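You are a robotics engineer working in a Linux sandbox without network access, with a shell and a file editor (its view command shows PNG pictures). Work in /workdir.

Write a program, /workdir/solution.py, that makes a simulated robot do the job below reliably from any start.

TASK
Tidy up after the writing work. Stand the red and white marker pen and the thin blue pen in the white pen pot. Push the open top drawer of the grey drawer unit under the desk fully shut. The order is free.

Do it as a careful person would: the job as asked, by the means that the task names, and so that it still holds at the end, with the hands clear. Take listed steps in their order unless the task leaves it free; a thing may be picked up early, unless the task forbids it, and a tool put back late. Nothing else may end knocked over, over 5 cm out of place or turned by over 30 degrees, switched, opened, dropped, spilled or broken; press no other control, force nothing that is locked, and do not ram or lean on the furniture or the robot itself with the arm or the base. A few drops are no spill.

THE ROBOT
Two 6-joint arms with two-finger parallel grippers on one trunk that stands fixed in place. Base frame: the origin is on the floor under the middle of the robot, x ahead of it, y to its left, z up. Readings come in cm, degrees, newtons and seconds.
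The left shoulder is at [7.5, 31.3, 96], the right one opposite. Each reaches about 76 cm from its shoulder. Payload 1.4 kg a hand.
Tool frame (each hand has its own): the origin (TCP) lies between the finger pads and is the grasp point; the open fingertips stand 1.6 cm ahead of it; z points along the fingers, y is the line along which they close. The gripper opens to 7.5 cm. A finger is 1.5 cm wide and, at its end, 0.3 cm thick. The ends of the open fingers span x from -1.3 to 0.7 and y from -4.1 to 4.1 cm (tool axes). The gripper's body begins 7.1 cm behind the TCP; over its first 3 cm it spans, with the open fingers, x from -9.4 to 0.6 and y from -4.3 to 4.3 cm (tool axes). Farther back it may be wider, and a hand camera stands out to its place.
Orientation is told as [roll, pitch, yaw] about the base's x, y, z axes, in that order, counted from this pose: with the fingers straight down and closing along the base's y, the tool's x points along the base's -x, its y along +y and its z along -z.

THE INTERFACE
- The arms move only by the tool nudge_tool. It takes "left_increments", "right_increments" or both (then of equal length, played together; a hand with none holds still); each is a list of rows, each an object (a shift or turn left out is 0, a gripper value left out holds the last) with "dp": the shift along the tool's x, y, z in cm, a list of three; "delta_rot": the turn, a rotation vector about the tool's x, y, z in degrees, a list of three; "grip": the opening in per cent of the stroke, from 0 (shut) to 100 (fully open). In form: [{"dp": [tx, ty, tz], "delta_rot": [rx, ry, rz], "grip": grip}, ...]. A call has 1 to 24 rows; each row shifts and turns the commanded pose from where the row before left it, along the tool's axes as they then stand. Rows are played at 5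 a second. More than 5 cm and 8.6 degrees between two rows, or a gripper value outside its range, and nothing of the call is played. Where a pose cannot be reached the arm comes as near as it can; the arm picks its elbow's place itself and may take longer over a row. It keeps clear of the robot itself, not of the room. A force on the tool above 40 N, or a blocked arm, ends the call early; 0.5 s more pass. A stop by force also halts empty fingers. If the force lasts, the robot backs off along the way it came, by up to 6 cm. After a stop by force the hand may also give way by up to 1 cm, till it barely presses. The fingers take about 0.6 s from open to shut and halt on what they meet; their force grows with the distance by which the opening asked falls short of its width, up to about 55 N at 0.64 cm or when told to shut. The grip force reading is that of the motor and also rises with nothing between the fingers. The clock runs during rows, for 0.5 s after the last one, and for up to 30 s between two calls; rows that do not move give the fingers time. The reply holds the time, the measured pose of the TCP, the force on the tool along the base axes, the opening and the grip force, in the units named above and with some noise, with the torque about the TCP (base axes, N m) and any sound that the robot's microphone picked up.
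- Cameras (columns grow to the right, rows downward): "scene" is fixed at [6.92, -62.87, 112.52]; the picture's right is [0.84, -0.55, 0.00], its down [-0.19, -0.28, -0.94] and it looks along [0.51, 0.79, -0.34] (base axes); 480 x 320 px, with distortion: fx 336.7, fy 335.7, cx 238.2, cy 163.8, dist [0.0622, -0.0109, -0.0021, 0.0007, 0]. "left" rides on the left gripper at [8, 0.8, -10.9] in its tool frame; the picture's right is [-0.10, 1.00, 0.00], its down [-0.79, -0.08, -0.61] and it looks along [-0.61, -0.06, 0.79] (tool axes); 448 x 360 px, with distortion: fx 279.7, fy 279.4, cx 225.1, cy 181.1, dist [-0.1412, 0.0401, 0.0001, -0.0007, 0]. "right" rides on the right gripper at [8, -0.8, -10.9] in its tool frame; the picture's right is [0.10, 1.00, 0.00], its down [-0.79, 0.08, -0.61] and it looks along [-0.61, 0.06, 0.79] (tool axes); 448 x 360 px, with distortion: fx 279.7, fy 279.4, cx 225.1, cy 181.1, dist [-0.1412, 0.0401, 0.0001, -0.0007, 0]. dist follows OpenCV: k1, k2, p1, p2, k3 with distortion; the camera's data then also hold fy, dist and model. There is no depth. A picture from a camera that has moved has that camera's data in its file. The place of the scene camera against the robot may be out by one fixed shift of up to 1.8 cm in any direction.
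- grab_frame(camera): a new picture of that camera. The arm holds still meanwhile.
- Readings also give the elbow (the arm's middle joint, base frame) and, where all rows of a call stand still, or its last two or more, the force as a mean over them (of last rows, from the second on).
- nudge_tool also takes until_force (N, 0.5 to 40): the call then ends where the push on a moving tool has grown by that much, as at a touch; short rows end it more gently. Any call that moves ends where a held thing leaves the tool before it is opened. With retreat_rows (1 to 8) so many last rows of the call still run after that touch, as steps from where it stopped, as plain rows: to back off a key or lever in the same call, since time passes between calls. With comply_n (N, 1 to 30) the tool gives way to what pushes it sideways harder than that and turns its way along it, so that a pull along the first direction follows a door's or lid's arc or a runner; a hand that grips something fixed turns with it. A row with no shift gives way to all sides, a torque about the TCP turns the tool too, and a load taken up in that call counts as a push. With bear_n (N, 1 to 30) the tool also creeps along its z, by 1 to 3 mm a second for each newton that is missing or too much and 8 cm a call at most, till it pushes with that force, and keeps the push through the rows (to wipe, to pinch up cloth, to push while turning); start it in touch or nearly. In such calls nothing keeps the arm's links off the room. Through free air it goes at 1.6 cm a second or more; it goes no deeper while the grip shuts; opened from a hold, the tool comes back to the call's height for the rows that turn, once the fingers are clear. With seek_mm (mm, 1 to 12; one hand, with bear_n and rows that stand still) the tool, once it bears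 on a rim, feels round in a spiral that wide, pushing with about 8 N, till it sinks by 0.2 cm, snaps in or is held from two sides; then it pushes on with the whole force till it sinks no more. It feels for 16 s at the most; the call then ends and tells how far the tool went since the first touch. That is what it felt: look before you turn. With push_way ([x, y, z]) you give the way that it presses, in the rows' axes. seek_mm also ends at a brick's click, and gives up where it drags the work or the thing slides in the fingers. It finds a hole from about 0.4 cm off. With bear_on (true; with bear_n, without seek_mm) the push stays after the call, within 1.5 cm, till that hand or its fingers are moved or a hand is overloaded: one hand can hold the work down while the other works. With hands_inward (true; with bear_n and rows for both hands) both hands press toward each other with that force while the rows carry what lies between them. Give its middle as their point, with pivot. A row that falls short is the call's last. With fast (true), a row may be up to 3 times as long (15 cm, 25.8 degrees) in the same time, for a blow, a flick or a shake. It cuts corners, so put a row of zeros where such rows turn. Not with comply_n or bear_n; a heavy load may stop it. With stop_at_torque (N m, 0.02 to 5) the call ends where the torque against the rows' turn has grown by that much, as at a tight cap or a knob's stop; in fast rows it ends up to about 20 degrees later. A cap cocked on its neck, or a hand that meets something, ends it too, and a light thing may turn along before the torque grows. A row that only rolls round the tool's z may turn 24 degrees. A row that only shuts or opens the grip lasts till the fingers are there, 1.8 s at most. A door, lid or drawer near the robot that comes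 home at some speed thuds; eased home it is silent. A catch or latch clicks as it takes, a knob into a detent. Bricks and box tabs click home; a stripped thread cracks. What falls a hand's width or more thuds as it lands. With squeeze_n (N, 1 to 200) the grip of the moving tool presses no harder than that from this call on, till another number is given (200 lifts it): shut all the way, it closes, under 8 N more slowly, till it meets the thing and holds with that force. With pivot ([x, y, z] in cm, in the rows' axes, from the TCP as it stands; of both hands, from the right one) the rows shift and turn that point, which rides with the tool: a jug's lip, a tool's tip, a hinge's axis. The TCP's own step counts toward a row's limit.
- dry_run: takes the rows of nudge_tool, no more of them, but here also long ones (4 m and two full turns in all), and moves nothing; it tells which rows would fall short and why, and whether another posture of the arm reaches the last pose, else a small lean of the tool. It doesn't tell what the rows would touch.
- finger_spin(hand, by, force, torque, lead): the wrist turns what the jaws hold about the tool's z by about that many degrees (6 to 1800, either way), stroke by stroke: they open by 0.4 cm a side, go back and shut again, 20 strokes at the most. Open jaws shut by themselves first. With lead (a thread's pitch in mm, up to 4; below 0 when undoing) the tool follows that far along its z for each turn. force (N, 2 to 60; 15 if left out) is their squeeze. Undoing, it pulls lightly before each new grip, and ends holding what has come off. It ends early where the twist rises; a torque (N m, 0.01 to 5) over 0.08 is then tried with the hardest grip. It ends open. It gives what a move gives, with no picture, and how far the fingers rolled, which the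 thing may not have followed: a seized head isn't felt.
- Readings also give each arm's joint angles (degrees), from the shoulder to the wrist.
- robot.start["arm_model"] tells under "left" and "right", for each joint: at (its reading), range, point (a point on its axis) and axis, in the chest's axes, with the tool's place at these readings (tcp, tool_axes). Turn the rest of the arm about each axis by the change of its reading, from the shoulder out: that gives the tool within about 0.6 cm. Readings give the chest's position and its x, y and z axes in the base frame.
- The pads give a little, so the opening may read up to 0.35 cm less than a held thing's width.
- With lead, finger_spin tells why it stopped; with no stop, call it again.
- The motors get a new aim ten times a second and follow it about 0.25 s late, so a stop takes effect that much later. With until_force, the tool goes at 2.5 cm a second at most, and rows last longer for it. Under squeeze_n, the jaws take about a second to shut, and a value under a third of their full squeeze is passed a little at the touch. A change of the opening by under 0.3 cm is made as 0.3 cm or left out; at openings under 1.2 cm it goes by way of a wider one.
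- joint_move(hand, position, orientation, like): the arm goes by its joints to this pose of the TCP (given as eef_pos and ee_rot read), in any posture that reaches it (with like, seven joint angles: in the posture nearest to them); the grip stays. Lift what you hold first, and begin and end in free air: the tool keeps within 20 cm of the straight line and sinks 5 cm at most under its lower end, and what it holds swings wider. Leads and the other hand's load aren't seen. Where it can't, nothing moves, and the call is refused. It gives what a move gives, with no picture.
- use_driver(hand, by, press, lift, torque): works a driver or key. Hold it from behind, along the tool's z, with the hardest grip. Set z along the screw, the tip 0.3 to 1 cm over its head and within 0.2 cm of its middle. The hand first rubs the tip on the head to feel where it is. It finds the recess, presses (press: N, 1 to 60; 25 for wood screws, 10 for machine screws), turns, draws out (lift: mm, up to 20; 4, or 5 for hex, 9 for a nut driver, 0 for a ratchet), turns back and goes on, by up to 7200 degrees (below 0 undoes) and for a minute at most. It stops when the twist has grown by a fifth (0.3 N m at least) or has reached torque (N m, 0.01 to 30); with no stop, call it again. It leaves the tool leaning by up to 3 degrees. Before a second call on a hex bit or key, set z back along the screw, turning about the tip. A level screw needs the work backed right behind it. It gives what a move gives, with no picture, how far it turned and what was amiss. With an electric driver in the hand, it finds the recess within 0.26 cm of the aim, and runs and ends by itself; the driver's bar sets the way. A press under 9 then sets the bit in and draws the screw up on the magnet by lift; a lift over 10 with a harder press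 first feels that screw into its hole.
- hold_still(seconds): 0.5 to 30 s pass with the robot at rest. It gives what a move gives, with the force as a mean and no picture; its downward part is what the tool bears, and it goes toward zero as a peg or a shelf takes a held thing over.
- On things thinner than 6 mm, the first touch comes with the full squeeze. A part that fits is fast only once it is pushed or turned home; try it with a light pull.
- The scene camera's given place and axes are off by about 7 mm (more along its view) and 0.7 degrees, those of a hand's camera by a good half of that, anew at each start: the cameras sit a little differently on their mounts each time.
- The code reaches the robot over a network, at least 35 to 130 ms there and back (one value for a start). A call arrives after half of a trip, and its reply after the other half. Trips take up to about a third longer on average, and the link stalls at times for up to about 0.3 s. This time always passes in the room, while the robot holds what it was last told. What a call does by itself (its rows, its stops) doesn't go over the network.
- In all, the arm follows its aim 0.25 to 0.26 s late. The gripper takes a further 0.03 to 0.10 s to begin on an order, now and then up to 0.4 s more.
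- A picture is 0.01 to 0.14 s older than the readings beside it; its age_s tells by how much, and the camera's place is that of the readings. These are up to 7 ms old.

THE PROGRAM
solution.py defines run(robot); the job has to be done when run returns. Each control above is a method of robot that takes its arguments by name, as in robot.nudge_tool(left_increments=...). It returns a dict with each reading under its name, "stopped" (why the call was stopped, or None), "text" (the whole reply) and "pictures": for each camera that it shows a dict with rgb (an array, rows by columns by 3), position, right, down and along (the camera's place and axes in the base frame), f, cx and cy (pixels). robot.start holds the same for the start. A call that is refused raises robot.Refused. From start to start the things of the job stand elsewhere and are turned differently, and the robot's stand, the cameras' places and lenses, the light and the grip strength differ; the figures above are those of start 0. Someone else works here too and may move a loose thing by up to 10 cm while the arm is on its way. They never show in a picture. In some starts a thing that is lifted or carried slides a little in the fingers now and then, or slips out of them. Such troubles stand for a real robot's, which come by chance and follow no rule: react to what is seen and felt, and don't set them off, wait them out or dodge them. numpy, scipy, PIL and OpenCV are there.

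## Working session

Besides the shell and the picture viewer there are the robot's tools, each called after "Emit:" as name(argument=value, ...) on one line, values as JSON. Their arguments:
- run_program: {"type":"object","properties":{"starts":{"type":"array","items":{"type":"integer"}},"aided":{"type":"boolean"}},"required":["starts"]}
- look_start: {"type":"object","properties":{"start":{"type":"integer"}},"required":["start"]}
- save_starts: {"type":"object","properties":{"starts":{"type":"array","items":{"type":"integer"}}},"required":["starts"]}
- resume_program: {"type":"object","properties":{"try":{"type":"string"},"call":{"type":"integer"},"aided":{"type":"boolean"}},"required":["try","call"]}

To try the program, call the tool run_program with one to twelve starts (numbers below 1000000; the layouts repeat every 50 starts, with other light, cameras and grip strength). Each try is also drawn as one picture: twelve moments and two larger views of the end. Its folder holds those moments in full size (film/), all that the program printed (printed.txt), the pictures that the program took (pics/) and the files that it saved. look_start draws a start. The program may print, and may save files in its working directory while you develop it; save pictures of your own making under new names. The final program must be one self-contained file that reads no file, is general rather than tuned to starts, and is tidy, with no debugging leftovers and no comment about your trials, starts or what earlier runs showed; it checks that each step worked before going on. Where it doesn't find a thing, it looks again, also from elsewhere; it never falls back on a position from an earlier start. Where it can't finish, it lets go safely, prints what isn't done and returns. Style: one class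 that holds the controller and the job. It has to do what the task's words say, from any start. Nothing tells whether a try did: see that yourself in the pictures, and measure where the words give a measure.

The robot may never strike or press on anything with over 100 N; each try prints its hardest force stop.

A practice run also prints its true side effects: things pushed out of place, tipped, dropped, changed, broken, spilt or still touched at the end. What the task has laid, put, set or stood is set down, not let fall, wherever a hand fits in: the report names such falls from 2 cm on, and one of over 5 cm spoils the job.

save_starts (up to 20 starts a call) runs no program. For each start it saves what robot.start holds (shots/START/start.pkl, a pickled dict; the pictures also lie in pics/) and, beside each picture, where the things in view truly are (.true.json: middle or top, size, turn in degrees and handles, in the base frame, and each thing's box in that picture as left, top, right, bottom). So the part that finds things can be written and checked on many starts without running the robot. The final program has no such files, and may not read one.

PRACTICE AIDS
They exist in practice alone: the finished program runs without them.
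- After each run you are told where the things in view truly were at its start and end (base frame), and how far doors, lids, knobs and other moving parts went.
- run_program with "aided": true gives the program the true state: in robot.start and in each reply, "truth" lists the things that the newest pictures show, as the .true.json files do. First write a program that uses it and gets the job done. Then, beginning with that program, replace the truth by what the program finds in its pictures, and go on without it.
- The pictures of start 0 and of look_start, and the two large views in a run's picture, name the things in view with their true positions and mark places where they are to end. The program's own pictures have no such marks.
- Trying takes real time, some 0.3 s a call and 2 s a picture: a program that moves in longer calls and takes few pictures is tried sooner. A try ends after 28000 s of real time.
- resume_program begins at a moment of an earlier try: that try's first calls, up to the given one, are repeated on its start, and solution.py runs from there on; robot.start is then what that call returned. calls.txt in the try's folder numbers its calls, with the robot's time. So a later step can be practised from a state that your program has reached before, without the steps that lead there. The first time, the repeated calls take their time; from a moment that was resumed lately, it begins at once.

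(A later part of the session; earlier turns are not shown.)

```bash
cd /workdir && ls -la && cat src/a_head.py
```

```text
total 128
drwxr-xr-x  8 agent agent 4096 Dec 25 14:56 .
drwxr-xr-x 22 root  root  4096 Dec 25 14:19 ..
-rw-r--r--  1 agent agent 4226 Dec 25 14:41 ba.py
-rw-r--r--  1 agent agent    0 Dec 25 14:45 ba13.txt
-rw-r--r--  1 agent agent 9976 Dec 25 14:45 ba5.pkl
-rw-r--r--  1 agent agent 3971 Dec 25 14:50 design.py
-rw-r--r--  1 agent agent 1714 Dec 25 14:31 e1.py
-rw-r--r--  1 agent agent 1432 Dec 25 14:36 e2.py
-rw-r--r--  1 agent agent  624 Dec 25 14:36 e2lib.py
-rw-r--r--  1 agent agent  491 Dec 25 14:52 e3.py
-rw-r--r--  1 agent agent 1799 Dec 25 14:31 explib.py
-rw-r--r--  1 agent agent 1235 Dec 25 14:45 fitj.py
-rw-r--r--  1 agent agent 1592 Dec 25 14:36 kin.py
-rw-r--r--  1 agent agent  734 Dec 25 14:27 mont.py
-rw-r--r--  1 agent agent 1356 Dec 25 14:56 off1.py
drwxr-xr-x  2 agent agent 4096 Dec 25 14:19 pics
drwxr-xr-x 13 agent agent 4096 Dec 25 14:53 runs
drwxr-xr-x 42 agent agent 4096 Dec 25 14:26 shots
-rw-r--r--  1 agent agent 4492 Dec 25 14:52 solution.py
drwxr-xr-x  2 agent agent 4096 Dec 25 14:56 src
drwxr-xr-x  3 agent agent 4096 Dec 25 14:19 start0
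-rw-r--r--  1 agent agent  777 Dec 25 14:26 summ.py
-rw-r--r--  1 agent agent 1258 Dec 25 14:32 t1.py
-rw-r--r--  1 agent agent 1290 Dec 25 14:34 t2.py
-rw-r--r--  1 agent agent  941 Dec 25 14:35 t3.py
-rw-r--r--  1 agent agent 1338 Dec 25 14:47 t4.py
-rw-r--r--  1 agent agent 1092 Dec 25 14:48 t5.py
-rw-r--r--  1 agent agent 2040 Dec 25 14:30 util.py
drwxr-xr-x  2 agent agent 4096 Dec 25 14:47 v
"""Stand the marker and the blue pen in the pen pot and shut the drawer under the desk.

The hands first look the desk over from a few poses. Those pictures calibrate both arms and
give the places of the things. Each pen is then taken near one end, with a grip chosen so that
the same hand can turn it upright over the pot; a pen that lies badly for that is first laid
down in a better place. The free hand watches. Lengths are in cm and angles in degrees.
"""
import itertools
from types import SimpleNamespace

import cv2
import numpy as np
from scipy.spatial.transform import Rotation

HANDS = ("left", "right")
OTHER = {"left": "right", "right": "left"}
UP = np.array([0.0, 0.0, 1.0])
TOOL_DOWN = np.diag([-1.0, 1.0, -1.0])

# Arm: joints are (turn, shoulder, elbow, wrist pitch, wrist yaw, roll), all counted right-handed.
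UPPER_ARM, FOREARM, WRIST_LINK, SHOULDER_OUT, ELBOW_BEND = 26.4, 25.23, 7.4, 2.0, 13.76
WRIST_TO_TCP = np.array([4.42, 0.0, 16.62])
JOINT_LOW = np.array([-100.0, -40.0, 28.0, -84.0, -68.0, -113.0])
JOINT_HIGH = np.array([100.0, 113.0, 150.0, 84.0, 68.0, 113.0])
MIRROR = {"left": np.array([-1, 1, 1, 1, -1, -1]), "right": np.ones(6)}
STROKE = 7.5
PLATE = np.array([[-10.0, -45.0, 82.0], [16.5, 45.0, 89.5]])

# Poses of the right arm that look down at the drawer and over the desk; the left arm mirrors them.
DRAWER_VIEW = (30, 0, 100, 80, 0, 30)
DESK_VIEWS = ((48, 31, 73, 77, -39, 59), (22, 16, 69, 68, 7, 79), (27, 49, 40, 71, 22, -16),
              (18, -7, 106, 51, 26, 10), (44, -5, 91, 61, -24, -11))
REST = (0, 0, 100, 60, 0, 0)

# The things. A pen's bands are (from, to, colour, whether it has that colour) along its axis.
RED, BLUE, WHITE = range(3)
PENS = {
    "marker": SimpleNamespace(half=6.75, radius=0.92, grip_in=2.2, colour=RED, patch=4.5, bands=(
        (-6.7, -5.8, RED, True), (-5.5, -1.8, WHITE, True), (-1.6, 2.0, WHITE, True),
        (2.4, 4.4, RED, True), (4.6, 6.6, RED, True))),
    "blue pen": SimpleNamespace(half=7.1, radius=0.5, grip_in=2.8, colour=BLUE, patch=-2.35, bands=(
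        (-6.2, -3.8, BLUE, True), (-3.6, -1.6, BLUE, True), (-1.0, 1.5, BLUE, True),
        (2.0, 4.4, BLUE, False))),
}
POT_RADIUS, POT_INSIDE, POT_HEIGHT, POT_FLOOR = 4.0, 3.65, 9.8, 0.4
FRONT_HALF_WIDTH, FRONT_HEIGHT, FRONT_THICKNESS, BOX_HALF_WIDTH = 21.0, 13.0, 1.8, 17.5
DESK_HEIGHT_GUESS = 76.0
CLEAR_DEPTH = 28.0
ZOOM, BORDER = 1.5, 30


class DeskTidier:
    """The controller of both arms, and the job."""

    def __init__(self, robot):
        self.robot = robot
        self.reading = robot.start
        self.random = np.random.default_rng(0)
        self.base = {hand: np.array(robot.start["arm_model"][hand]["point"][0][:2]
                                    + [robot.start["chest position"][2]]) for hand in HANDS}
        self.joint_error = {hand: np.zeros(6) for hand in HANDS}
        self.mount_error = {hand: np.zeros(6) for hand in HANDS}
        self.command = {hand: self.read_pose(hand) for hand in HANDS}
        self.trim = {hand: np.zeros(3) for hand in HANDS}
        self.desk = DESK_HEIGHT_GUESS
        self.edge = None
        self.pot = None
        self.drawer = None
        self.lying = {}
        self.standing = {}
        self.held = {}

    # ------------------------------------------------------------------ geometry

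    @staticmethod
    def unit(vectors):
        return vectors / np.maximum(np.linalg.norm(vectors, axis=-1, keepdims=True), 1e-9)

    @staticmethod
    def turn(vectors):
        """Rotation matrices of rotation vectors in degrees."""
        return Rotation.from_rotvec(vectors, degrees=True).as_matrix()

    @staticmethod
    def level(azimuth):
        """Level unit vectors with these azimuths."""
        angle = np.radians(azimuth)
        return np.stack([np.cos(angle), np.sin(angle), np.zeros_like(angle)], -1)

    @staticmethod
    def grid(*axes):
        """All combinations of the axes' values, one flat array for each axis."""
        return [values.ravel() for values in np.meshgrid(*axes, indexing="ij")]

    @staticmethod
    def segment_distance(points, start, end):
        span = end - start
        share = ((points - start) * span).sum(-1) / (span * span).sum(-1)
        return np.linalg.norm(points - start - np.clip(share, 0, 1)[..., None] * span, axis=-1)

    @staticmethod
    def box_distance(points, low, high):
        beyond = np.maximum(np.subtract(low, points), np.subtract(points, high))
        return np.linalg.norm(np.maximum(beyond, 0), axis=-1) + np.minimum(beyond.max(-1), 0)

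    def chain(self, hand, joints):
        """The arm's shoulder, elbow, wrist and tool for arrays of joint angles."""
        turn, shoulder, elbow, pitch, yaw, roll = np.moveaxis(np.asarray(joints, float), -1, 0)
        out, side = self.level(turn), self.level(turn + 90)

        def leaning(angle):
            angle = np.radians(angle)[..., None]
            return out * np.sin(angle) + UP * np.cos(angle)

        arm = SimpleNamespace(shoulder=self.base[hand] + SHOULDER_OUT * out)
        arm.elbow = arm.shoulder + UPPER_ARM * leaning(shoulder)
        arm.bend = arm.elbow + FOREARM * leaning(shoulder + elbow - ELBOW_BEND)
        link, arm.under = leaning(shoulder + elbow + pitch), leaning(shoulder + elbow + pitch + 90)
        arm.wrist = arm.bend + WRIST_LINK * link
        yaw, roll = np.radians(yaw)[..., None], np.radians(roll)[..., None]
        z = link * np.cos(yaw) + side * np.sin(yaw)
        x = arm.under * np.cos(roll) + np.cross(z, arm.under) * np.sin(roll)
        arm.axes = np.stack([x, np.cross(z, x), z], -1)
        arm.tcp = arm.wrist + arm.axes @ WRIST_TO_TCP
        return arm

    def forward(self, hand, joints):
        arm = self.chain(hand, joints)
        return arm.tcp, arm.axes

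    def inverse(self, hand, tcp, axes):
        """Joint angles for tool poses; out of reach, the elbow comes out straight."""
        wrist = tcp - axes @ WRIST_TO_TCP - self.base[hand]
        turn = np.degrees(np.arctan2(wrist[..., 1], wrist[..., 0]))
        out, side, z = self.level(turn), self.level(turn + 90), axes[..., 2]
        yaw = np.arcsin(np.clip((z * side).sum(-1), -1, 1))
        lean = np.arctan2((z * out).sum(-1), z[..., 2]) % (2 * np.pi)
        ahead = np.hypot(wrist[..., 0], wrist[..., 1]) - SHOULDER_OUT - WRIST_LINK * np.sin(lean)
        above = wrist[..., 2] - WRIST_LINK * np.cos(lean)
        fold = np.arccos(np.clip((ahead ** 2 + above ** 2 - UPPER_ARM ** 2 - FOREARM ** 2)
                                 / (2 * UPPER_ARM * FOREARM), -1, 1))
        shoulder = np.arctan2(ahead, above) - np.arctan2(FOREARM * np.sin(fold),
                                                         UPPER_ARM + FOREARM * np.cos(fold))
        elbow = fold + np.radians(ELBOW_BEND)
        under = out * np.cos(lean)[..., None] - UP * np.sin(lean)[..., None]
        roll = np.arctan2((np.cross(under, axes[..., 0]) * z).sum(-1), (under * axes[..., 0]).sum(-1))
        return np.degrees(np.stack([np.radians(turn), shoulder, elbow, lean - shoulder - elbow, yaw, roll], -1))

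    def joint_margin(self, hand, joints):
        """Degrees that true joint angles keep from the ends of their working range."""
        motors = joints - self.joint_error[hand]
        return np.minimum(motors - JOINT_LOW, JOINT_HIGH - motors).min(-1)

    def read_pose(self, hand):
        turned = Rotation.from_euler("xyz", self.reading[f"{hand}_ee_rot"], degrees=True).as_matrix()
        return np.array(self.reading[f"{hand}_eef_pos"], float), turned @ TOOL_DOWN

    def joints(self, hand):
        """The true joint angles as the arm stands."""
        return self.inverse(hand, *self.read_pose(hand)) + self.joint_error[hand]

    def pose(self, hand):
        """The true pose of the tool as it stands."""
        return self.forward(hand, self.joints(hand))

    def gap(self, hand):
        return self.reading[f"{hand}_finger_gap"]

    def spheres(self, hand, joints, gap):
        """Spheres that cover the arm, as (centres, radii). The first four are the fingertips."""
        finger = [(0.3, 0.15, 1.3, 0.3), (-0.6, 0.15, 1.3, 0.3), (0.0, 0.3, -0.3, 0.6), (-1.5, 0.3, -0.5, 0.5),
                  (-0.3, 0.7, -2.5, 0.9), (-3.0, 0.5, -2.7, 0.6), (-0.8, 1.3, -5.0, 1.4), (-4.6, 1.0, -5.3, 1.0),
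                  (-0.5, 2.3, -7.4, 1.2), (-4.4, 2.3, -7.4, 1.2), (-8.4, 2.3, -7.6, 1.2)]
        parts = [(x, side * (gap / 2 + y), z, radius) for x, y, z, radius in finger for side in (1, -1)]
        parts += [(x, y, -8.6, 1.7) for x in (-1.0, -4.4, -7.9) for y in (-2.9, 0.0, 2.9)]
        aside = 0.8 if hand == "left" else -0.8
        parts += [(-4.4, 0, -12, 3.6), (-4.4, 0, -16.6, 3.8), (2, 0, -12.8, 0.9), (5, aside, -12.4, 0.9),
                  (8.8, aside, -11.9, 1.8)]
        parts = np.array(parts)
        arm = self.chain(hand, joints)
        links = [(arm.wrist - 4 * arm.under, 4.0), (arm.bend, 4.5), (arm.elbow, 5.5)]
        links += [(arm.bend + share * (arm.elbow - arm.bend), 4.0) for share in (0.2, 0.4, 0.6, 0.8)]
        centres = np.concatenate([arm.tcp[..., None, :] + parts[:, :3] @ np.swapaxes(arm.axes, -1, -2),
                                  np.stack([centre for centre, _ in links], -2)], -2)
        return centres, np.concatenate([parts[:, 3], [radius for _, radius in links]])
```

```bash
cd /workdir && cat src/b_see.py
```

```text
    # ------------------------------------------------------------------ pictures

    def look(self, hand):
        """Take a picture with a hand's camera."""
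        return self.make_view(hand, self.robot.grab_frame(camera=hand)["pictures"][hand])

    def make_view(self, hand, picture):
        """Straighten a picture, and note its colours and where the robot hides the room."""
        lens = np.array([[picture["f"], 0, picture["cx"]], [0, picture.get("fy", picture["f"]), picture["cy"]],
                         [0, 0, 1.0]])
        view = SimpleNamespace(hand=hand, focal=picture["f"] * ZOOM,
                               middle=(lens[:2, 2] + BORDER) * ZOOM)
        straight = np.array([[view.focal, 0, view.middle[0]], [0, view.focal, view.middle[1]], [0, 0, 1.0]])
        height, width = picture["rgb"].shape[:2]
        size = (int((width + 2 * BORDER) * ZOOM), int((height + 2 * BORDER) * ZOOM))
        columns, rows = cv2.initUndistortRectifyMap(lens, np.array(picture.get("dist", [0.0] * 5), float), None,
                                                    straight, size, cv2.CV_32FC1)
        view.rgb = cv2.remap(np.ascontiguousarray(picture["rgb"]), columns, rows, cv2.INTER_CUBIC,
                             borderMode=cv2.BORDER_REPLICATE)
        view.colours = self.colour_maps(view.rgb)

        tcp, axes = self.read_pose(hand)
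        left, _, right = np.linalg.svd(np.array([picture["right"], picture["down"], picture["along"]], float).T)
        view.mount = axes.T @ (np.array(picture["position"], float) - tcp), axes.T @ left @ right
        view.motors = self.inverse(hand, tcp, axes)
        self.place_camera(view, self.joint_error[hand], self.mount_error[hand])

        hidden = ((columns < 1) | (columns > width - 2) | (rows < 1) | (rows > height - 2)).astype(np.uint8)
        tcp, axes = self.pose(hand)
        half = self.gap(hand) / 2
        finger = np.array([(0.7, 0, 1.6), (-1, 0, 1.6), (0.7, 0.4, 1.6), (0.7, 0, -7.1), (0.7, 3.4, -6.4),
                           (-9.4, 0, -7), (-9.4, 3.4, -6.4)]) + (0, half, 0)
        body = np.array([(x, y * (half + 3.2), z) for x in (0.7, -9.4) for y in (-1, 1) for z in (-6.6, -9.5)])
        own = np.zeros_like(hidden)
        for part in (finger, finger * (1, -1, 1), body):
            cv2.fillConvexPoly(own, cv2.convexHull(self.project(view, tcp + part @ axes.T)[0].astype(np.int32)), 1)
        hidden |= cv2.dilate(own, cv2.getStructuringElement(cv2.MORPH_ELLIPSE, (21, 21)))
        view.free = np.where(hidden, 0, np.inf).astype(np.float32)
        other = OTHER[hand]
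        self.hide_behind(view, view.free, *self.spheres(other, self.joints(other), self.gap(other)))
        view.lit = view.free
        return view

    @staticmethod
    def colour_maps(rgb):
        """How red, blue and white each pixel is, from 0 to 1."""
        red, green, blue = np.moveaxis(cv2.GaussianBlur(rgb.astype(np.float32), (0, 0), 0.8), -1, 0)
        most, least = np.maximum(np.maximum(red, green), blue), np.minimum(np.minimum(red, green), blue)

        def ramp(values, low, high):
            return np.clip((values - low) / (high - low), 0, 1)

        return np.stack([ramp((red - np.maximum(green, blue)) / (red + 40), 0.30, 0.46),
                         ramp((blue - np.maximum(green, red)) / (blue + 40), 0.10, 0.24),
                         ramp(least, 55, 115) * ramp((most - least) / (most + 1), 0.36, 0.22)], -1)

    def place_camera(self, view, joint_error, mount_error):
        tcp, axes = self.forward(view.hand, view.motors + joint_error)
        view.position = tcp + axes @ (view.mount[0] + mount_error[3:])
        view.axes = axes @ self.turn(mount_error[:3]) @ view.mount[1]

    @staticmethod
    def project(view, points):
        """Pixels and depths of points."""
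        local = (points - view.position) @ view.axes
        depth = local[..., 2]
        return local[..., :2] / np.maximum(depth, 0.3)[..., None] * view.focal + view.middle, depth

    def onto_level(self, view, pixels, height):
        """Where the rays of pixels meet a level plane."""
        rays = np.column_stack([(pixels - view.middle) / view.focal, np.ones(len(pixels))]) @ view.axes.T
        return view.position + rays * ((height - view.position[2]) / np.minimum(rays[:, 2], -1e-3))[:, None]

    def hide_behind(self, view, free, centres, radii):
        """Enter spheres into a map of how deep each pixel sees."""
        pixels, depths = self.project(view, centres)
        for pixel, depth, radius in zip(pixels, depths, radii):
            if depth > radius + 1:
                disc = np.zeros(free.shape, np.uint8)
                cv2.circle(disc, pixel.astype(int).tolist(), int((radius + 0.5) / depth * view.focal), 1, -1)
                np.minimum(free, depth - radius, out=free, where=disc > 0)

    def hide_behind_pot(self, views):
        """Note in the views that what lies behind the pot's mesh shows no true colour."""
        ring = self.level(np.arange(0, 360, 20)) * (POT_RADIUS + 0.3) + self.pot
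        for view in views:
            pixels, depths = self.project(view, np.vstack([ring, ring + POT_HEIGHT * UP]))
            shade = np.zeros(view.free.shape, np.uint8)
            if depths.min() > 1:
                cv2.fillConvexPoly(shade, cv2.convexHull(pixels.astype(np.int32)), 1)
            view.lit = np.where(shade > 0, np.minimum(view.free, depths.min()), view.free)

    # ------------------------------------------------------------------ calibration

    def matched_rays(self, views):
        """Rays to the same spots from pairs of views: (first view, second view, its ray, its ray)."""
        finder, found = cv2.SIFT_create(nfeatures=1200, contrastThreshold=0.012), []
        for view in views:
            grey = (255 * (cv2.cvtColor(view.rgb, cv2.COLOR_RGB2GRAY) / 255.0) ** 0.7).astype(np.uint8)
            spots, looks = finder.detectAndCompute(grey, cv2.erode(np.isinf(view.free).astype(np.uint8),
                                                                    np.ones((7, 7), np.uint8)))
            if looks is None:
                spots, looks = [], np.zeros((0, 128), np.float32)
            pixels = np.array([spot.pt for spot in spots]).reshape(-1, 2) - 0.25
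            found.append(((pixels - view.middle) / view.focal, np.sqrt(looks / looks.sum(1, keepdims=True))))
        pairs = []
        for a, b in itertools.combinations(range(len(views)), 2):
            if min(len(found[a][0]), len(found[b][0])) < 8:
                continue
            unlike = np.sqrt(np.maximum(2 - 2 * found[a][1] @ found[b][1].T, 0))
            best, second = np.partition(unlike, 1, axis=1)[:, :2].T
            partner = unlike.argmin(1)
            own = np.flatnonzero((best < 0.8 * second) & (unlike.argmin(0)[partner] == np.arange(len(partner))))
            rays = [self.unit(np.column_stack([spots, np.ones(len(spots))]))
                    for spots in (found[a][0][own], found[b][0][partner[own]])]
            across = self.unit(views[b].position - views[a].position)
            miss = np.cross(rays[0] @ views[a].axes.T, rays[1] @ views[b].axes.T) @ across
            keep = self.random.permutation(np.flatnonzero(np.abs(miss) < 0.15))[:80]
            if len(keep) >= 6:
                pairs.append((np.full(len(keep), a), np.full(len(keep), b), rays[0][keep], rays[1][keep]))
        return [np.concatenate(column) for column in zip(*pairs)]

    def calibrate(self, views):
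        """Find the joints' and the camera mounts' errors, so that rays to the same spots meet.

        Each view may also be off by a little of its own, for the play in the joints.
        Returns how many pairs of rays meet in the end.
        """
        matches = self.matched_rays(views)
        if not matches:
            return 0
        first, second, first_rays, second_rays = matches
        spread = np.concatenate([([1.5] * 5 + [2.5] + [0.3] * 3 + [0.25] * 3) * 2,
                                 ([0.15] * 3 + [0.1] * 3) * len(views)])
        errors, rows, close = np.zeros(len(spread)), np.arange(len(first))[:, None], 0
        for scale in np.concatenate([np.geomspace(25, 1, 22), np.ones(4)]):
            positions, axes, slopes = [], [], np.zeros((len(views), 6, len(spread)))
            for index, view in enumerate(views):
                own, play = 12 * HANDS.index(view.hand), 24 + 6 * index
                placed = []
                for nudge in np.vstack([np.eye(12) * 1e-3, np.zeros(12)]):
                    self.place_camera(view, *np.split(errors[own:own + 12] + nudge, 2))
                    placed.append((view.position, view.axes))
                turned = Rotation.from_matrix([nudged @ view.axes.T for _, nudged in placed[:12]])
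                slopes[index, :3, own:own + 12] = turned.as_rotvec(degrees=True).T * 1e3
                slopes[index, 3:, own:own + 12] = np.array([moved - view.position for moved, _ in placed[:12]]).T * 1e3
                slopes[index, :, play:play + 6] = np.eye(6)
                view.position = view.position + errors[play + 3:play + 6]
                view.axes = self.turn(errors[play:play + 3]) @ view.axes
                positions.append(view.position)
                axes.append(view.axes)
            positions, axes = np.array(positions), np.array(axes)
            a, b = np.einsum("nij,nj->ni", axes[first], first_rays), np.einsum("nij,nj->ni", axes[second], second_rays)
            across, normal = positions[second] - positions[first], np.cross(a, b)
            about_a, about_b = np.cross(b, across), np.cross(across, a)
            to_pixels = (views[0].focal / ZOOM / np.sqrt((about_a ** 2 + about_b ** 2).sum(1)))[:, None]
            miss = (across * normal).sum(1) * to_pixels[:, 0]
            by_view = np.zeros((len(first), len(views) * 6))
            by_view[rows, 6 * first[:, None] + np.arange(6)] = np.hstack([np.radians(np.cross(a, about_a)), -normal])
            by_view[rows, 6 * second[:, None] + np.arange(6)] = np.hstack([np.radians(np.cross(b, about_b)), normal])
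            slope = by_view * to_pixels @ slopes.reshape(-1, len(spread))
            weight = 1 / (1 + (miss / scale) ** 2) ** 2 / scale ** 2
            errors -= np.linalg.solve(slope.T * weight @ slope + np.diag(spread ** -2.0),
                                      slope.T @ (weight * miss) + errors / spread ** 2)
            close = int((np.abs(miss) < 1).sum())
        for index, hand in enumerate(HANDS):
            self.joint_error[hand], self.mount_error[hand] = np.split(errors[12 * index:12 * index + 12], 2)
        return close

    # ------------------------------------------------------------------ finding things

    def agreement(self, views, probes, through_pot=False):
        """How well the views agree with a model in each of many places, from 0 to 1.

        probes(view) gives groups of (points for each place, colour, whether it should show there).
        Returns the overall agreement, the agreement of the worst group in sight, and the share
        of the coloured groups that are in sight.
        """
        hits, counts = 0.0, 0.0
        for view in views:
            groups = probes(view)
            free = view.free if through_pot else view.lit
            view_hits, view_counts = [], []
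            for points, colour, wanted in groups:
                pixels, depths = self.project(view, points)
                columns = np.clip(pixels[..., 0] + 0.5, 0, free.shape[1] - 1).astype(int)
                rows = np.clip(pixels[..., 1] + 0.5, 0, free.shape[0] - 1).astype(int)
                seen = (depths > 1) & (depths < free[rows, columns])
                values = view.colours[rows, columns, colour]
                view_hits.append(((values if wanted else 1 - values) * seen).mean(-1))
                view_counts.append(seen.mean(-1))
            hits, counts = hits + np.stack(view_hits, -1), counts + np.stack(view_counts, -1)
        coloured = np.array([wanted for _, _, wanted in groups])
        fits = (hits + 0.02) / (counts + 0.04)
        overall = (fits[:, coloured].mean(1) + fits[:, ~coloured].mean(1)) / 2
        return overall, np.where(counts > 0.3, fits, 1).min(1), (counts[:, coloured] > 0.3).mean(1)

    def best_place(self, judge, start, spread, trust=0.0):
        """Search round a start for the place that judge(places) rates best.

        With trust, a place counts the less the farther it is from the start.
        """
        start, spread = np.array(start, float), np.array(spread, float)
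        middle, width = start, spread
        for _ in range(7):
            places = middle + width * self.random.standard_normal((160, len(start)))
            away = (((places - start) / np.maximum(spread, 1e-9)) ** 2).sum(1)
            best = places[np.argsort(trust * away - judge(places)[0])[:20]]
            middle, width = best.mean(0), 0.3 * width + 0.8 * best.std(0)
        fit, worst, seen = (float(value[0]) for value in judge(middle[None]))
        return SimpleNamespace(place=middle, fit=fit, worst=worst, seen=seen)

    def pen_agreement(self, views, name, middles, directions, through_pot=False):
        pen = PENS[name]

        def probes(view):
            sight = view.position - middles
            toward = (sight * directions).sum(1, keepdims=True)
            facing = self.unit(sight - toward * directions)
            aside = np.cross(directions, facing)
            blur = 0.15 + 2.0 * ZOOM * np.linalg.norm(sight, axis=1) / view.focal

            def points(along, sideways, forward):
                along, sideways, forward = np.broadcast_arrays(along, sideways, forward)
                return (middles[:, None] + along[..., None] * directions[:, None]
                        + sideways[..., None] * aside[:, None] + forward[..., None] * facing[:, None])

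            groups = []
            for start, end, colour, wanted in pen.bands:
                along, sideways = self.grid(np.linspace(start, end, 5), np.array([-0.6, 0, 0.6]))
                groups.append((points(along, sideways * pen.radius, np.sqrt(1 - sideways ** 2) * pen.radius),
                               colour, wanted))
            for start, end, colour, wanted in pen.bands[1:]:
                if wanted:
                    groups += [(points(np.linspace(start, end, 4), side * (pen.radius + blur)[:, None], 0.0),
                                colour, False) for side in (-1, 1)]
            for side, (start, end, colour, wanted) in ((-1, pen.bands[0]), (1, pen.bands[-1])):
                if wanted:
                    beyond = (end if side > 0 else start) + side * (blur[:, None] + np.array([0.1, 0.4, 0.8]))
                    groups.append((points(beyond, 0.0, -np.sign(side * toward) * pen.radius), colour, False))
            return groups

        return self.agreement(views, probes, through_pot)

    def lying_agreement(self, views, name):
        """A judge of places (x, y, height of the desk, azimuth) of a lying pen."""
        return lambda places: self.pen_agreement(views, name, places[:, :3] + PENS[name].radius * UP,
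                                                 self.level(places[:, 3]))

    def find_lying(self, views, name, height_spread=0.0):
        """Search the whole desk for a lying pen. Returns the best place, or None."""
        pen, seeds = PENS[name], []
        for view in views:
            mask = ((view.colours[..., pen.colour] > 0.5) & (view.lit > 0)).astype(np.uint8)
            _, _, sizes, pixels = cv2.connectedComponentsWithStats(cv2.dilate(mask, np.ones((3, 3), np.uint8)))
            spots = self.onto_level(view, pixels[1:], self.desk + pen.radius)
            areas = sizes[1:, cv2.CC_STAT_AREA] * (np.linalg.norm(spots - view.position, axis=1) / view.focal) ** 2
            for spot in spots[(areas > 1.5) & (areas < 30) & (spots[:, 0] < 100) & (np.abs(spots[:, 1]) < 70)]:
                if all(np.linalg.norm(spot - seed) > 0.8 for seed in seeds):
                    seeds.append(spot)
        if not seeds:
            return None
        index, azimuth, shift = self.grid(np.arange(len(seeds)), np.arange(0, 360, 10.0), np.array([-1.5, 0, 1.5]))
        middles = np.array(seeds)[index] - (pen.patch + shift)[:, None] * self.level(azimuth)
        places = np.column_stack([middles[:, :2], np.full(len(index), self.desk), azimuth])
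        judge = self.lying_agreement(views, name)
        fits, found = judge(places)[0], []
        for _ in range(4):
            start = places[fits.argmax()]
            found.append(self.best_place(judge, start, (0.7, 0.7, height_spread, 6)))
            fits[(np.linalg.norm(places[:, :2] - start[:2], axis=1) < 5)
                 & (np.cos(np.radians(places[:, 3] - start[3])) > 0)] = 0
        best = max(found, key=lambda candidate: candidate.fit)
        return best if self.convincing(best) else None

    @staticmethod
    def convincing(found, seen=0.6):
        return found.fit > 0.62 + 0.18 * found.seen and found.worst > 0.3 and found.seen >= seen

    def pot_agreement(self, views):
        """A judge of places (x, y, height of the desk) of the upright pot."""
        def judge(places):
            def probes(view):
                sight = view.position - places
                facing = np.degrees(np.arctan2(sight[:, 1], sight[:, 0]))[:, None]
                outside = POT_RADIUS + 0.15 + 2.0 * ZOOM * np.linalg.norm(sight, axis=1)[:, None] / view.focal
                flank = np.degrees(np.arccos(np.minimum(outside / np.hypot(sight[:, :1], sight[:, 1:2]), 1)))

                def points(azimuth, radius, height):
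                    azimuth, radius, height = np.broadcast_arrays(facing + azimuth, radius, height)
                    return places[:, None] + radius[..., None] * self.level(azimuth) + height[..., None] * UP

                quarter, heights = np.linspace(-40, 40, 7), np.linspace(1.5, POT_HEIGHT - 0.5, 7)
                groups = [(points(side + quarter, POT_RADIUS - 0.15, POT_HEIGHT - 0.15), WHITE, True)
                          for side in (0, 90, 180, 270)]
                groups.append((points(quarter * 1.7, POT_RADIUS - 0.3, 0.6), WHITE, True))
                groups.append((points(np.repeat(quarter * 1.5, 3), POT_RADIUS - 0.2, np.tile([2, 3.5, 5], 7)),
                               WHITE, True))
                groups += [(points(side * flank, outside, heights), WHITE, False) for side in (-1, 1)]
                groups.append((points(180 + quarter * 1.6, outside, POT_HEIGHT + 0.3), WHITE, False))
                groups.append((points(quarter * 1.6, outside, -0.3), WHITE, False))
                return groups

            return self.agreement(views, probes, through_pot=True)

        return judge

    def find_pot(self, views, height_spread=0.0):
        """Search the whole desk for the upright pot. Returns the best place, or None."""
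        x, y = self.grid(np.arange(36, 90, 1.5), np.arange(-45, 50, 1.5))
        places, judge = np.column_stack([x, y, np.full(len(x), self.desk)]), self.pot_agreement(views)
        fits, found = judge(places)[0], []
        for _ in range(3):
            start = places[fits.argmax()]
            found.append(self.best_place(judge, start, (1, 1, height_spread)))
            fits[np.linalg.norm(places - start, axis=1) < 6] = 0
        best = max(found, key=lambda candidate: candidate.fit)
        return best if self.convincing(best) else None

    def find_drawer(self, views):
        """The place of the open drawer (x of its face, y of its middle, z of its top), or None."""
        width, depth = np.linspace(-1, 1, 15) * (FRONT_HALF_WIDTH - 0.7), np.linspace(4, 11, 5)
        groups = [([(FRONT_THICKNESS / 2, y, 0) for y in width], True),
                  ([(0, y, z) for y in width for z in (-4, 1.5 - FRONT_HEIGHT)], True),
                  ([(0, y, -2.5 - FRONT_HEIGHT) for y in width], False)]
        for side in (-1, 1):
            ear, box = side * FRONT_HALF_WIDTH, side * BOX_HALF_WIDTH
            groups += [([(x, ear - side * y, 0) for x in (0.4, 1.3) for y in (0.6, 1.5, 2.5)], True),
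                       ([(x, ear + side * y, 0) for x in (0.0, 0.9, 1.8) for y in (0.8, 1.6)], False),
                       ([(FRONT_THICKNESS + x, ear - side * y, 0) for x in (0.8, 1.6) for y in (0, 1, 2)], False),
                       ([(x, box - side * y, -2) for x in depth for y in (0.7, 2)], True),
                       ([(x, box + side * 1.5, -2) for x in depth], False)]

        def judge(places):
            return self.agreement(views, lambda view: [(places[:, None] + np.array(points), WHITE, wanted)
                                                       for points, wanted in groups])

        places = np.column_stack(self.grid(np.arange(15, 52, 1.0), np.arange(-30, 31, 1.5),
                                           self.desk - np.array([16, 19, 22])))
        best = self.best_place(judge, places[judge(places)[0].argmax()], (1, 1, 1.5))
        return best if best.fit > 0.72 else None

    def find_edge(self, views):
        """The x of the desk's front edge: the dark glass begins there against all that lies below."""
        x, y = np.arange(25, 62, 0.2), np.arange(-35, 36, 1.0)
        points = np.stack(np.broadcast_arrays(x[:, None], y, self.desk - 0.7), -1)
        steps = np.zeros(len(x) - 6)
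        for view in views:
            pixels, depths = self.project(view, points)
            pixels = pixels.astype(np.float32)
            grey = cv2.remap(view.rgb.max(-1), pixels[..., 0], pixels[..., 1], cv2.INTER_LINEAR).astype(float)
            seen = (depths > 1) & (depths < cv2.remap(view.free, pixels[..., 0], pixels[..., 1], cv2.INTER_NEAREST))
            steps += (np.clip(np.log((grey[:-6] + 20) / (grey[6:] + 20)), -1, 1) * seen[:-6] * seen[6:]).sum(1)
        return float(x[3 + np.convolve(steps, np.ones(5), "same").argmax()])
```

```bash
cd /workdir && cat off1.py && cat util.py && cat mont.py && cat solution.py
```

```text
import sys,pickle,time,types,numpy as np
from util import load_start
src=open('src/a_head.py').read()+open('src/b_see.py').read(); M=types.ModuleType('m'); exec(src,M.__dict__)
def views_of(run,s):
    d,th=load_start(s); T=M.DeskTidier(types.SimpleNamespace(start=d)); V=[]
    for tag,c,r,last in pickle.load(open(f'runs/{run}_start{s}/log.pkl','rb')):
        if c!='scene': T.reading=last; V.append(T.make_view(c,r['pictures'][c]))
    return T,V,th
def f(b,tr): return 'None' if b is None else f"err {np.round(b.place-tr,1)} fit {b.fit:.2f} worst {b.worst:.2f} seen {b.seen:.1f}"
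if __name__=='__main__':
  for s in map(int,sys.argv[1:] or (0,1,2,11,16,29,32,34)):
    t=time.time(); T,V,th=views_of('005',s); t1=time.time(); n=T.calibrate(V); t2=time.time()
    print(s,'close',n,[np.round(T.joint_error[h],1).tolist() for h in M.HANDS],f'{t1-t:.1f} {t2-t1:.1f}')
    b=T.find_pot(V,1.); print('  pot',f(b,np.r_[th['pen pot']['centre'][:2],76])); T.pot=b.place; T.desk=b.place[2]; T.hide_behind_pot(V)
    for n,k in (('marker','marker pen'),('blue pen','pen')):
        print('  ',n,f(T.find_lying(V,n,.5),np.r_[th[k]['centre'][:2],76,th[k]['yaw']%360]))
    h=th['top drawer unit drawer']['handles'][0]
    print('   drawer',f(T.find_drawer([V[0],V[6]]),np.r_[h[0]+3.3,h[1],57]),'edge',round(T.find_edge(V)-(h[0]-27.2),1),f'{time.time()-t2:.1f}s')
import numpy as np, cv2, json, pickle, os
from scipy.spatial.transform import Rotation as Rot
def load_start(s):
    d=pickle.load(open(f'shots/{s}/start.pkl','rb')); th={}
    for c in ['scene','left','right']:
        for t in json.load(open(f'shots/{s}/pics/000_{c}.true.json'))['things']: th.setdefault(t['name'],t)
    return d,th
def KD(p): return np.array([[p['f'],0,p['cx']],[0,p.get('fy',p['f']),p['cy']],[0,0,1.]]),np.array(p['dist'],float)
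def camR(p):
    M=np.array([p['right'],p['down'],p['along']],float).T
    u,_,v=np.linalg.svd(M); return u@v
def proj(p,X):
    K,D=KD(p); Xc=(np.atleast_2d(X)-p['position'])@camR(p)
    return cv2.projectPoints(Xc.astype(float),np.zeros(3),np.zeros(3),K,D)[0][:,0]
def rays(p,uv):
    K,D=KD(p); n=cv2.undistortPointsIter(np.array(uv,float).reshape(-1,1,2),K,D,None,None,(3,50,1e-9))[:,0]
    r=np.c_[n,np.ones(len(n))]@camR(p).T; return r/np.linalg.norm(r,axis=1,keepdims=True)
def onplane(p,uv,z):
    r=rays(p,uv); return p['position']+r*((z-p['position'][2])/r[:,2])[:,None]
def ortho(p,z,xr,yr,res):
    xs=np.arange(xr[1],xr[0],-res); ys=np.arange(yr[1],yr[0],-res)
    X,Y=np.meshgrid(xs,ys,indexing='ij'); uv=proj(p,np.c_[X.ravel(),Y.ravel(),np.full(X.size,z)]).reshape(*X.shape,2).astype(np.float32)
    return cv2.remap(p['rgb'],uv[...,0],uv[...,1],cv2.INTER_LINEAR)
def ends(t):
    a=np.radians(t['yaw']); d=np.array([np.cos(a),np.sin(a),0])*t['size'][0]/2
    return np.array([np.array(t['centre'])-d,np.array(t['centre'])+d])
def circ(c,r,z,n=40):
    a=np.linspace(0,2*np.pi,n); return np.c_[c[0]+r*np.cos(a),c[1]+r*np.sin(a),np.full(n,z)]
def draw(p,th,sc=2):
    im=cv2.resize(p['rgb'][...,::-1],None,fx=sc,fy=sc,interpolation=cv2.INTER_CUBIC)
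    def pl(X,col): 
        if ((X-p['position'])@np.array(p['along'])).min()>2: cv2.polylines(im,[np.int32((proj(p,X)+.5)*sc)],False,col,1)
    for n in ['marker pen','pen']:
        if n in th: pl(ends(th[n]),(0,255,0))
    c=th['pen pot']['centre']; pl(circ(c,4,76),(0,255,0)); pl(circ(c,4,85.8),(0,255,255))
    return im
import cv2,numpy as np,sys
def mont(files,out,cols,scale=1.0,labels=None):
    ims=[cv2.imread(f) if isinstance(f,str) else f for f in files]
    ims=[cv2.resize(i,None,fx=scale,fy=scale,interpolation=cv2.INTER_CUBIC) for i in ims]
    h=max(i.shape[0] for i in ims); w=max(i.shape[1] for i in ims)
    rows=(len(ims)+cols-1)//cols
    M=np.zeros((rows*h,cols*w,3),np.uint8)
    for k,i in enumerate(ims):
        i=i.copy()
        if labels: cv2.putText(i,str(labels[k]),(3,14),0,0.5,(0,255,255),1)
        M[k//cols*h:k//cols*h+i.shape[0],k%cols*w:k%cols*w+i.shape[1]]=i
    cv2.imwrite(out,M)
if __name__=='__main__':
    mont(sys.argv[4:],sys.argv[1],int(sys.argv[2]),float(sys.argv[3]),[f.split('/')[-1] for f in sys.argv[4:]])
import numpy as np, pickle
from scipy.spatial.transform import Rotation as Rot
R0=np.diag([-1.,1,-1])
def rpy(r,p,y): return Rot.from_euler('xyz',[r,p,y],degrees=True).as_matrix()@R0
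class X:
    def __init__(s,robot):
        s.r=robot; s.last=robot.start; s.log=[]; s.cmd={h:s.pose(h) for h in ('left','right')}
    def pose(s,h): return np.array(s.last[h+'_eef_pos']),rpy(*s.last[h+'_ee_rot'])
    def rows(s,h,p,R,step=4.,ang=8.,n=None):
        p0,Q=s.cmd[h]; p=np.array(p,float); w=Rot.from_matrix(Q.T@R).as_rotvec()
        n=n or max(1,int(np.ceil(max(np.linalg.norm(p-p0)/step,np.degrees(np.linalg.norm(w))/ang))))
        out=[]
        for i in range(n):
            Ri=Q@Rot.from_rotvec(w*i/n).as_matrix()
            out.append({'dp':(Ri.T@(p-p0)/n).tolist(),'delta_rot':np.degrees(w/n).tolist()})
        return out
    def go(s,h,p,R,grip=None,step=4.,n=None,tag='',**kw):
        rows=s.rows(h,p,R,step,n=n)
        if grip is not None: rows[0]['grip']=grip
        for i in range(0,len(rows),24):
            s.last=s.r.nudge_tool(**{h+'_increments':rows[i:i+24]},**kw)
            if s.last['stopped']: break
        s.cmd[h]=(np.array(p,float),R); s.rep(h,tag)
        if s.last['stopped']: s.cmd[h]=s.pose(h)
    def rep(s,h,tag=''):
        p,R=s.pose(h); c,Q=s.cmd[h]
        print(f"{tag} {h} t={s.last['clock']} p={p} err={np.round(p-c,2)} rerr={np.round(np.degrees(Rot.from_matrix(R@Q.T).as_rotvec()),1)} F={s.last[h+'_contact_force']} gap={s.last[h+'_finger_gap']} gf={s.last[h+'_gripper_force']} q={s.last[h+'_joint angles']} stop={s.last['stopped']} pics={list(s.last.get('pictures',{}))}")
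    def snap(s,c,tag=''):
        r=s.r.grab_frame(camera=c); s.log.append((tag,c,r,dict(s.last,pictures=None))); return r
    def save(s): pickle.dump(s.log,open('log.pkl','wb'))
import numpy as np
from scipy.spatial.transform import Rotation as Rot
L1,L2,L3,BEND=26.4,25.23,7.4,np.radians(13.76)
OFF=np.array([4.42,0,16.62])
def ik(h,p,R):
    b=np.array([6,30 if h=='left' else -30,96.])
    W=p-R@OFF-b; az=np.arctan2(W[...,1],W[...,0]); o=np.zeros_like(az)
    er=np.stack([np.cos(az),np.sin(az),o],-1); et=np.stack([-np.sin(az),np.cos(az),o],-1)
    z=R[...,2]; s=np.arcsin(np.clip((z*et).sum(-1),-1,1)); phi=np.arctan2((z*er).sum(-1),z[...,2])%(2*np.pi)
    r=np.hypot(W[...,0],W[...,1])-2-L3*np.sin(phi); hh=W[...,2]-L3*np.cos(phi)
    D=np.hypot(r,hh); e=np.arccos(np.clip((D*D-L1*L1-L2*L2)/(2*L1*L2),-1,1))
    q1=np.arctan2(r,hh)-np.arctan2(L2*np.sin(e),L1+L2*np.cos(e)); q3=e+BEND; q4=phi-q1-q3
    xr=er*np.cos(phi)[...,None]; xr[...,2]=-np.sin(phi)
    q7=np.arctan2((np.cross(xr,R[...,0])*z).sum(-1),(xr*R[...,0]).sum(-1))
    return np.degrees(np.stack([az,q1,q3,q4,s,q7],-1)),D
def ok(q,D): return (D<50.9)&(abs(q[...,3])<84)&(abs(q[...,4])<80)&(abs(q[...,5])<112)
def fk(h,q):
    az,q1,q3,q4,s,q7=np.radians(np.moveaxis(np.asarray(q,float),-1,0)); o=np.zeros_like(az)
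    er=np.stack([np.cos(az),np.sin(az),o],-1); et=np.stack([-np.sin(az),np.cos(az),o],-1); up=np.array([0,0,1.])
    def v(a): return er*np.sin(a)[...,None]+up*np.cos(a)[...,None]
    phi=q1+q3+q4; u=v(phi); xr=v(phi+np.pi/2)
    W=np.array([6,30 if h=='left' else -30,96.])+2*er+L1*v(q1)+L2*v(q1+q3-BEND)+L3*u
    z=u*np.cos(s)[...,None]+et*np.sin(s)[...,None]
    x=xr*np.cos(q7)[...,None]+np.cross(z,xr)*np.sin(q7)[...,None]
    R=np.stack([x,np.cross(z,x),z],-1); return W+R@OFF,R
def jgo(x,h,q,tag=''):
    q0=ik(h,*x.cmd[h])[0]; n=int(np.ceil(max(abs(q-q0).max()/4.,1)))
    while True:
        P,R=fk(h,q0+(q-q0)*np.linspace(0,1,n+1)[:,None]); P[0],R[0]=x.cmd[h]
        dp=np.einsum('nji,nj->ni',R[:-1],np.diff(P,axis=0)); dr=Rot.from_matrix(R[:-1].transpose(0,2,1)@R[1:]).as_rotvec(degrees=True)
        if np.linalg.norm(dp,axis=1).max()<4.5 and np.linalg.norm(dr,axis=1).max()<8: break
        n+=1
    rows=[{'dp':a.tolist(),'delta_rot':b.tolist()} for a,b in zip(dp,dr)]
    for i in range(0,n,24): x.last=x.r.nudge_tool(**{h+'_increments':rows[i:i+24]})
    x.cmd[h]=(P[-1],R[-1])
def run(robot):
    x=X(robot); MIR=np.array([-1,1,1,1,-1,-1])
    S=[[30,0,100,80,0,30],[48,31,73,77,-39,59],[22,16,69,68,7,79],[27,49,40,71,22,-16],[18,-7,106,51,26,10],[44,-5,91,61,-24,-11]]
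    for h in ('right','left'):
        m=MIR if h=='left' else 1
        for q in S: jgo(x,h,np.array(q,float)*m); x.snap(h)
        jgo(x,h,np.array([0,0,100,60,0,0.]))
    x.snap('scene')
    print(repr(robot.dry_run(right_increments=x.rows('right',[45,-30,95],rpy(0,-20,0),n=3))))
    x.save()
```

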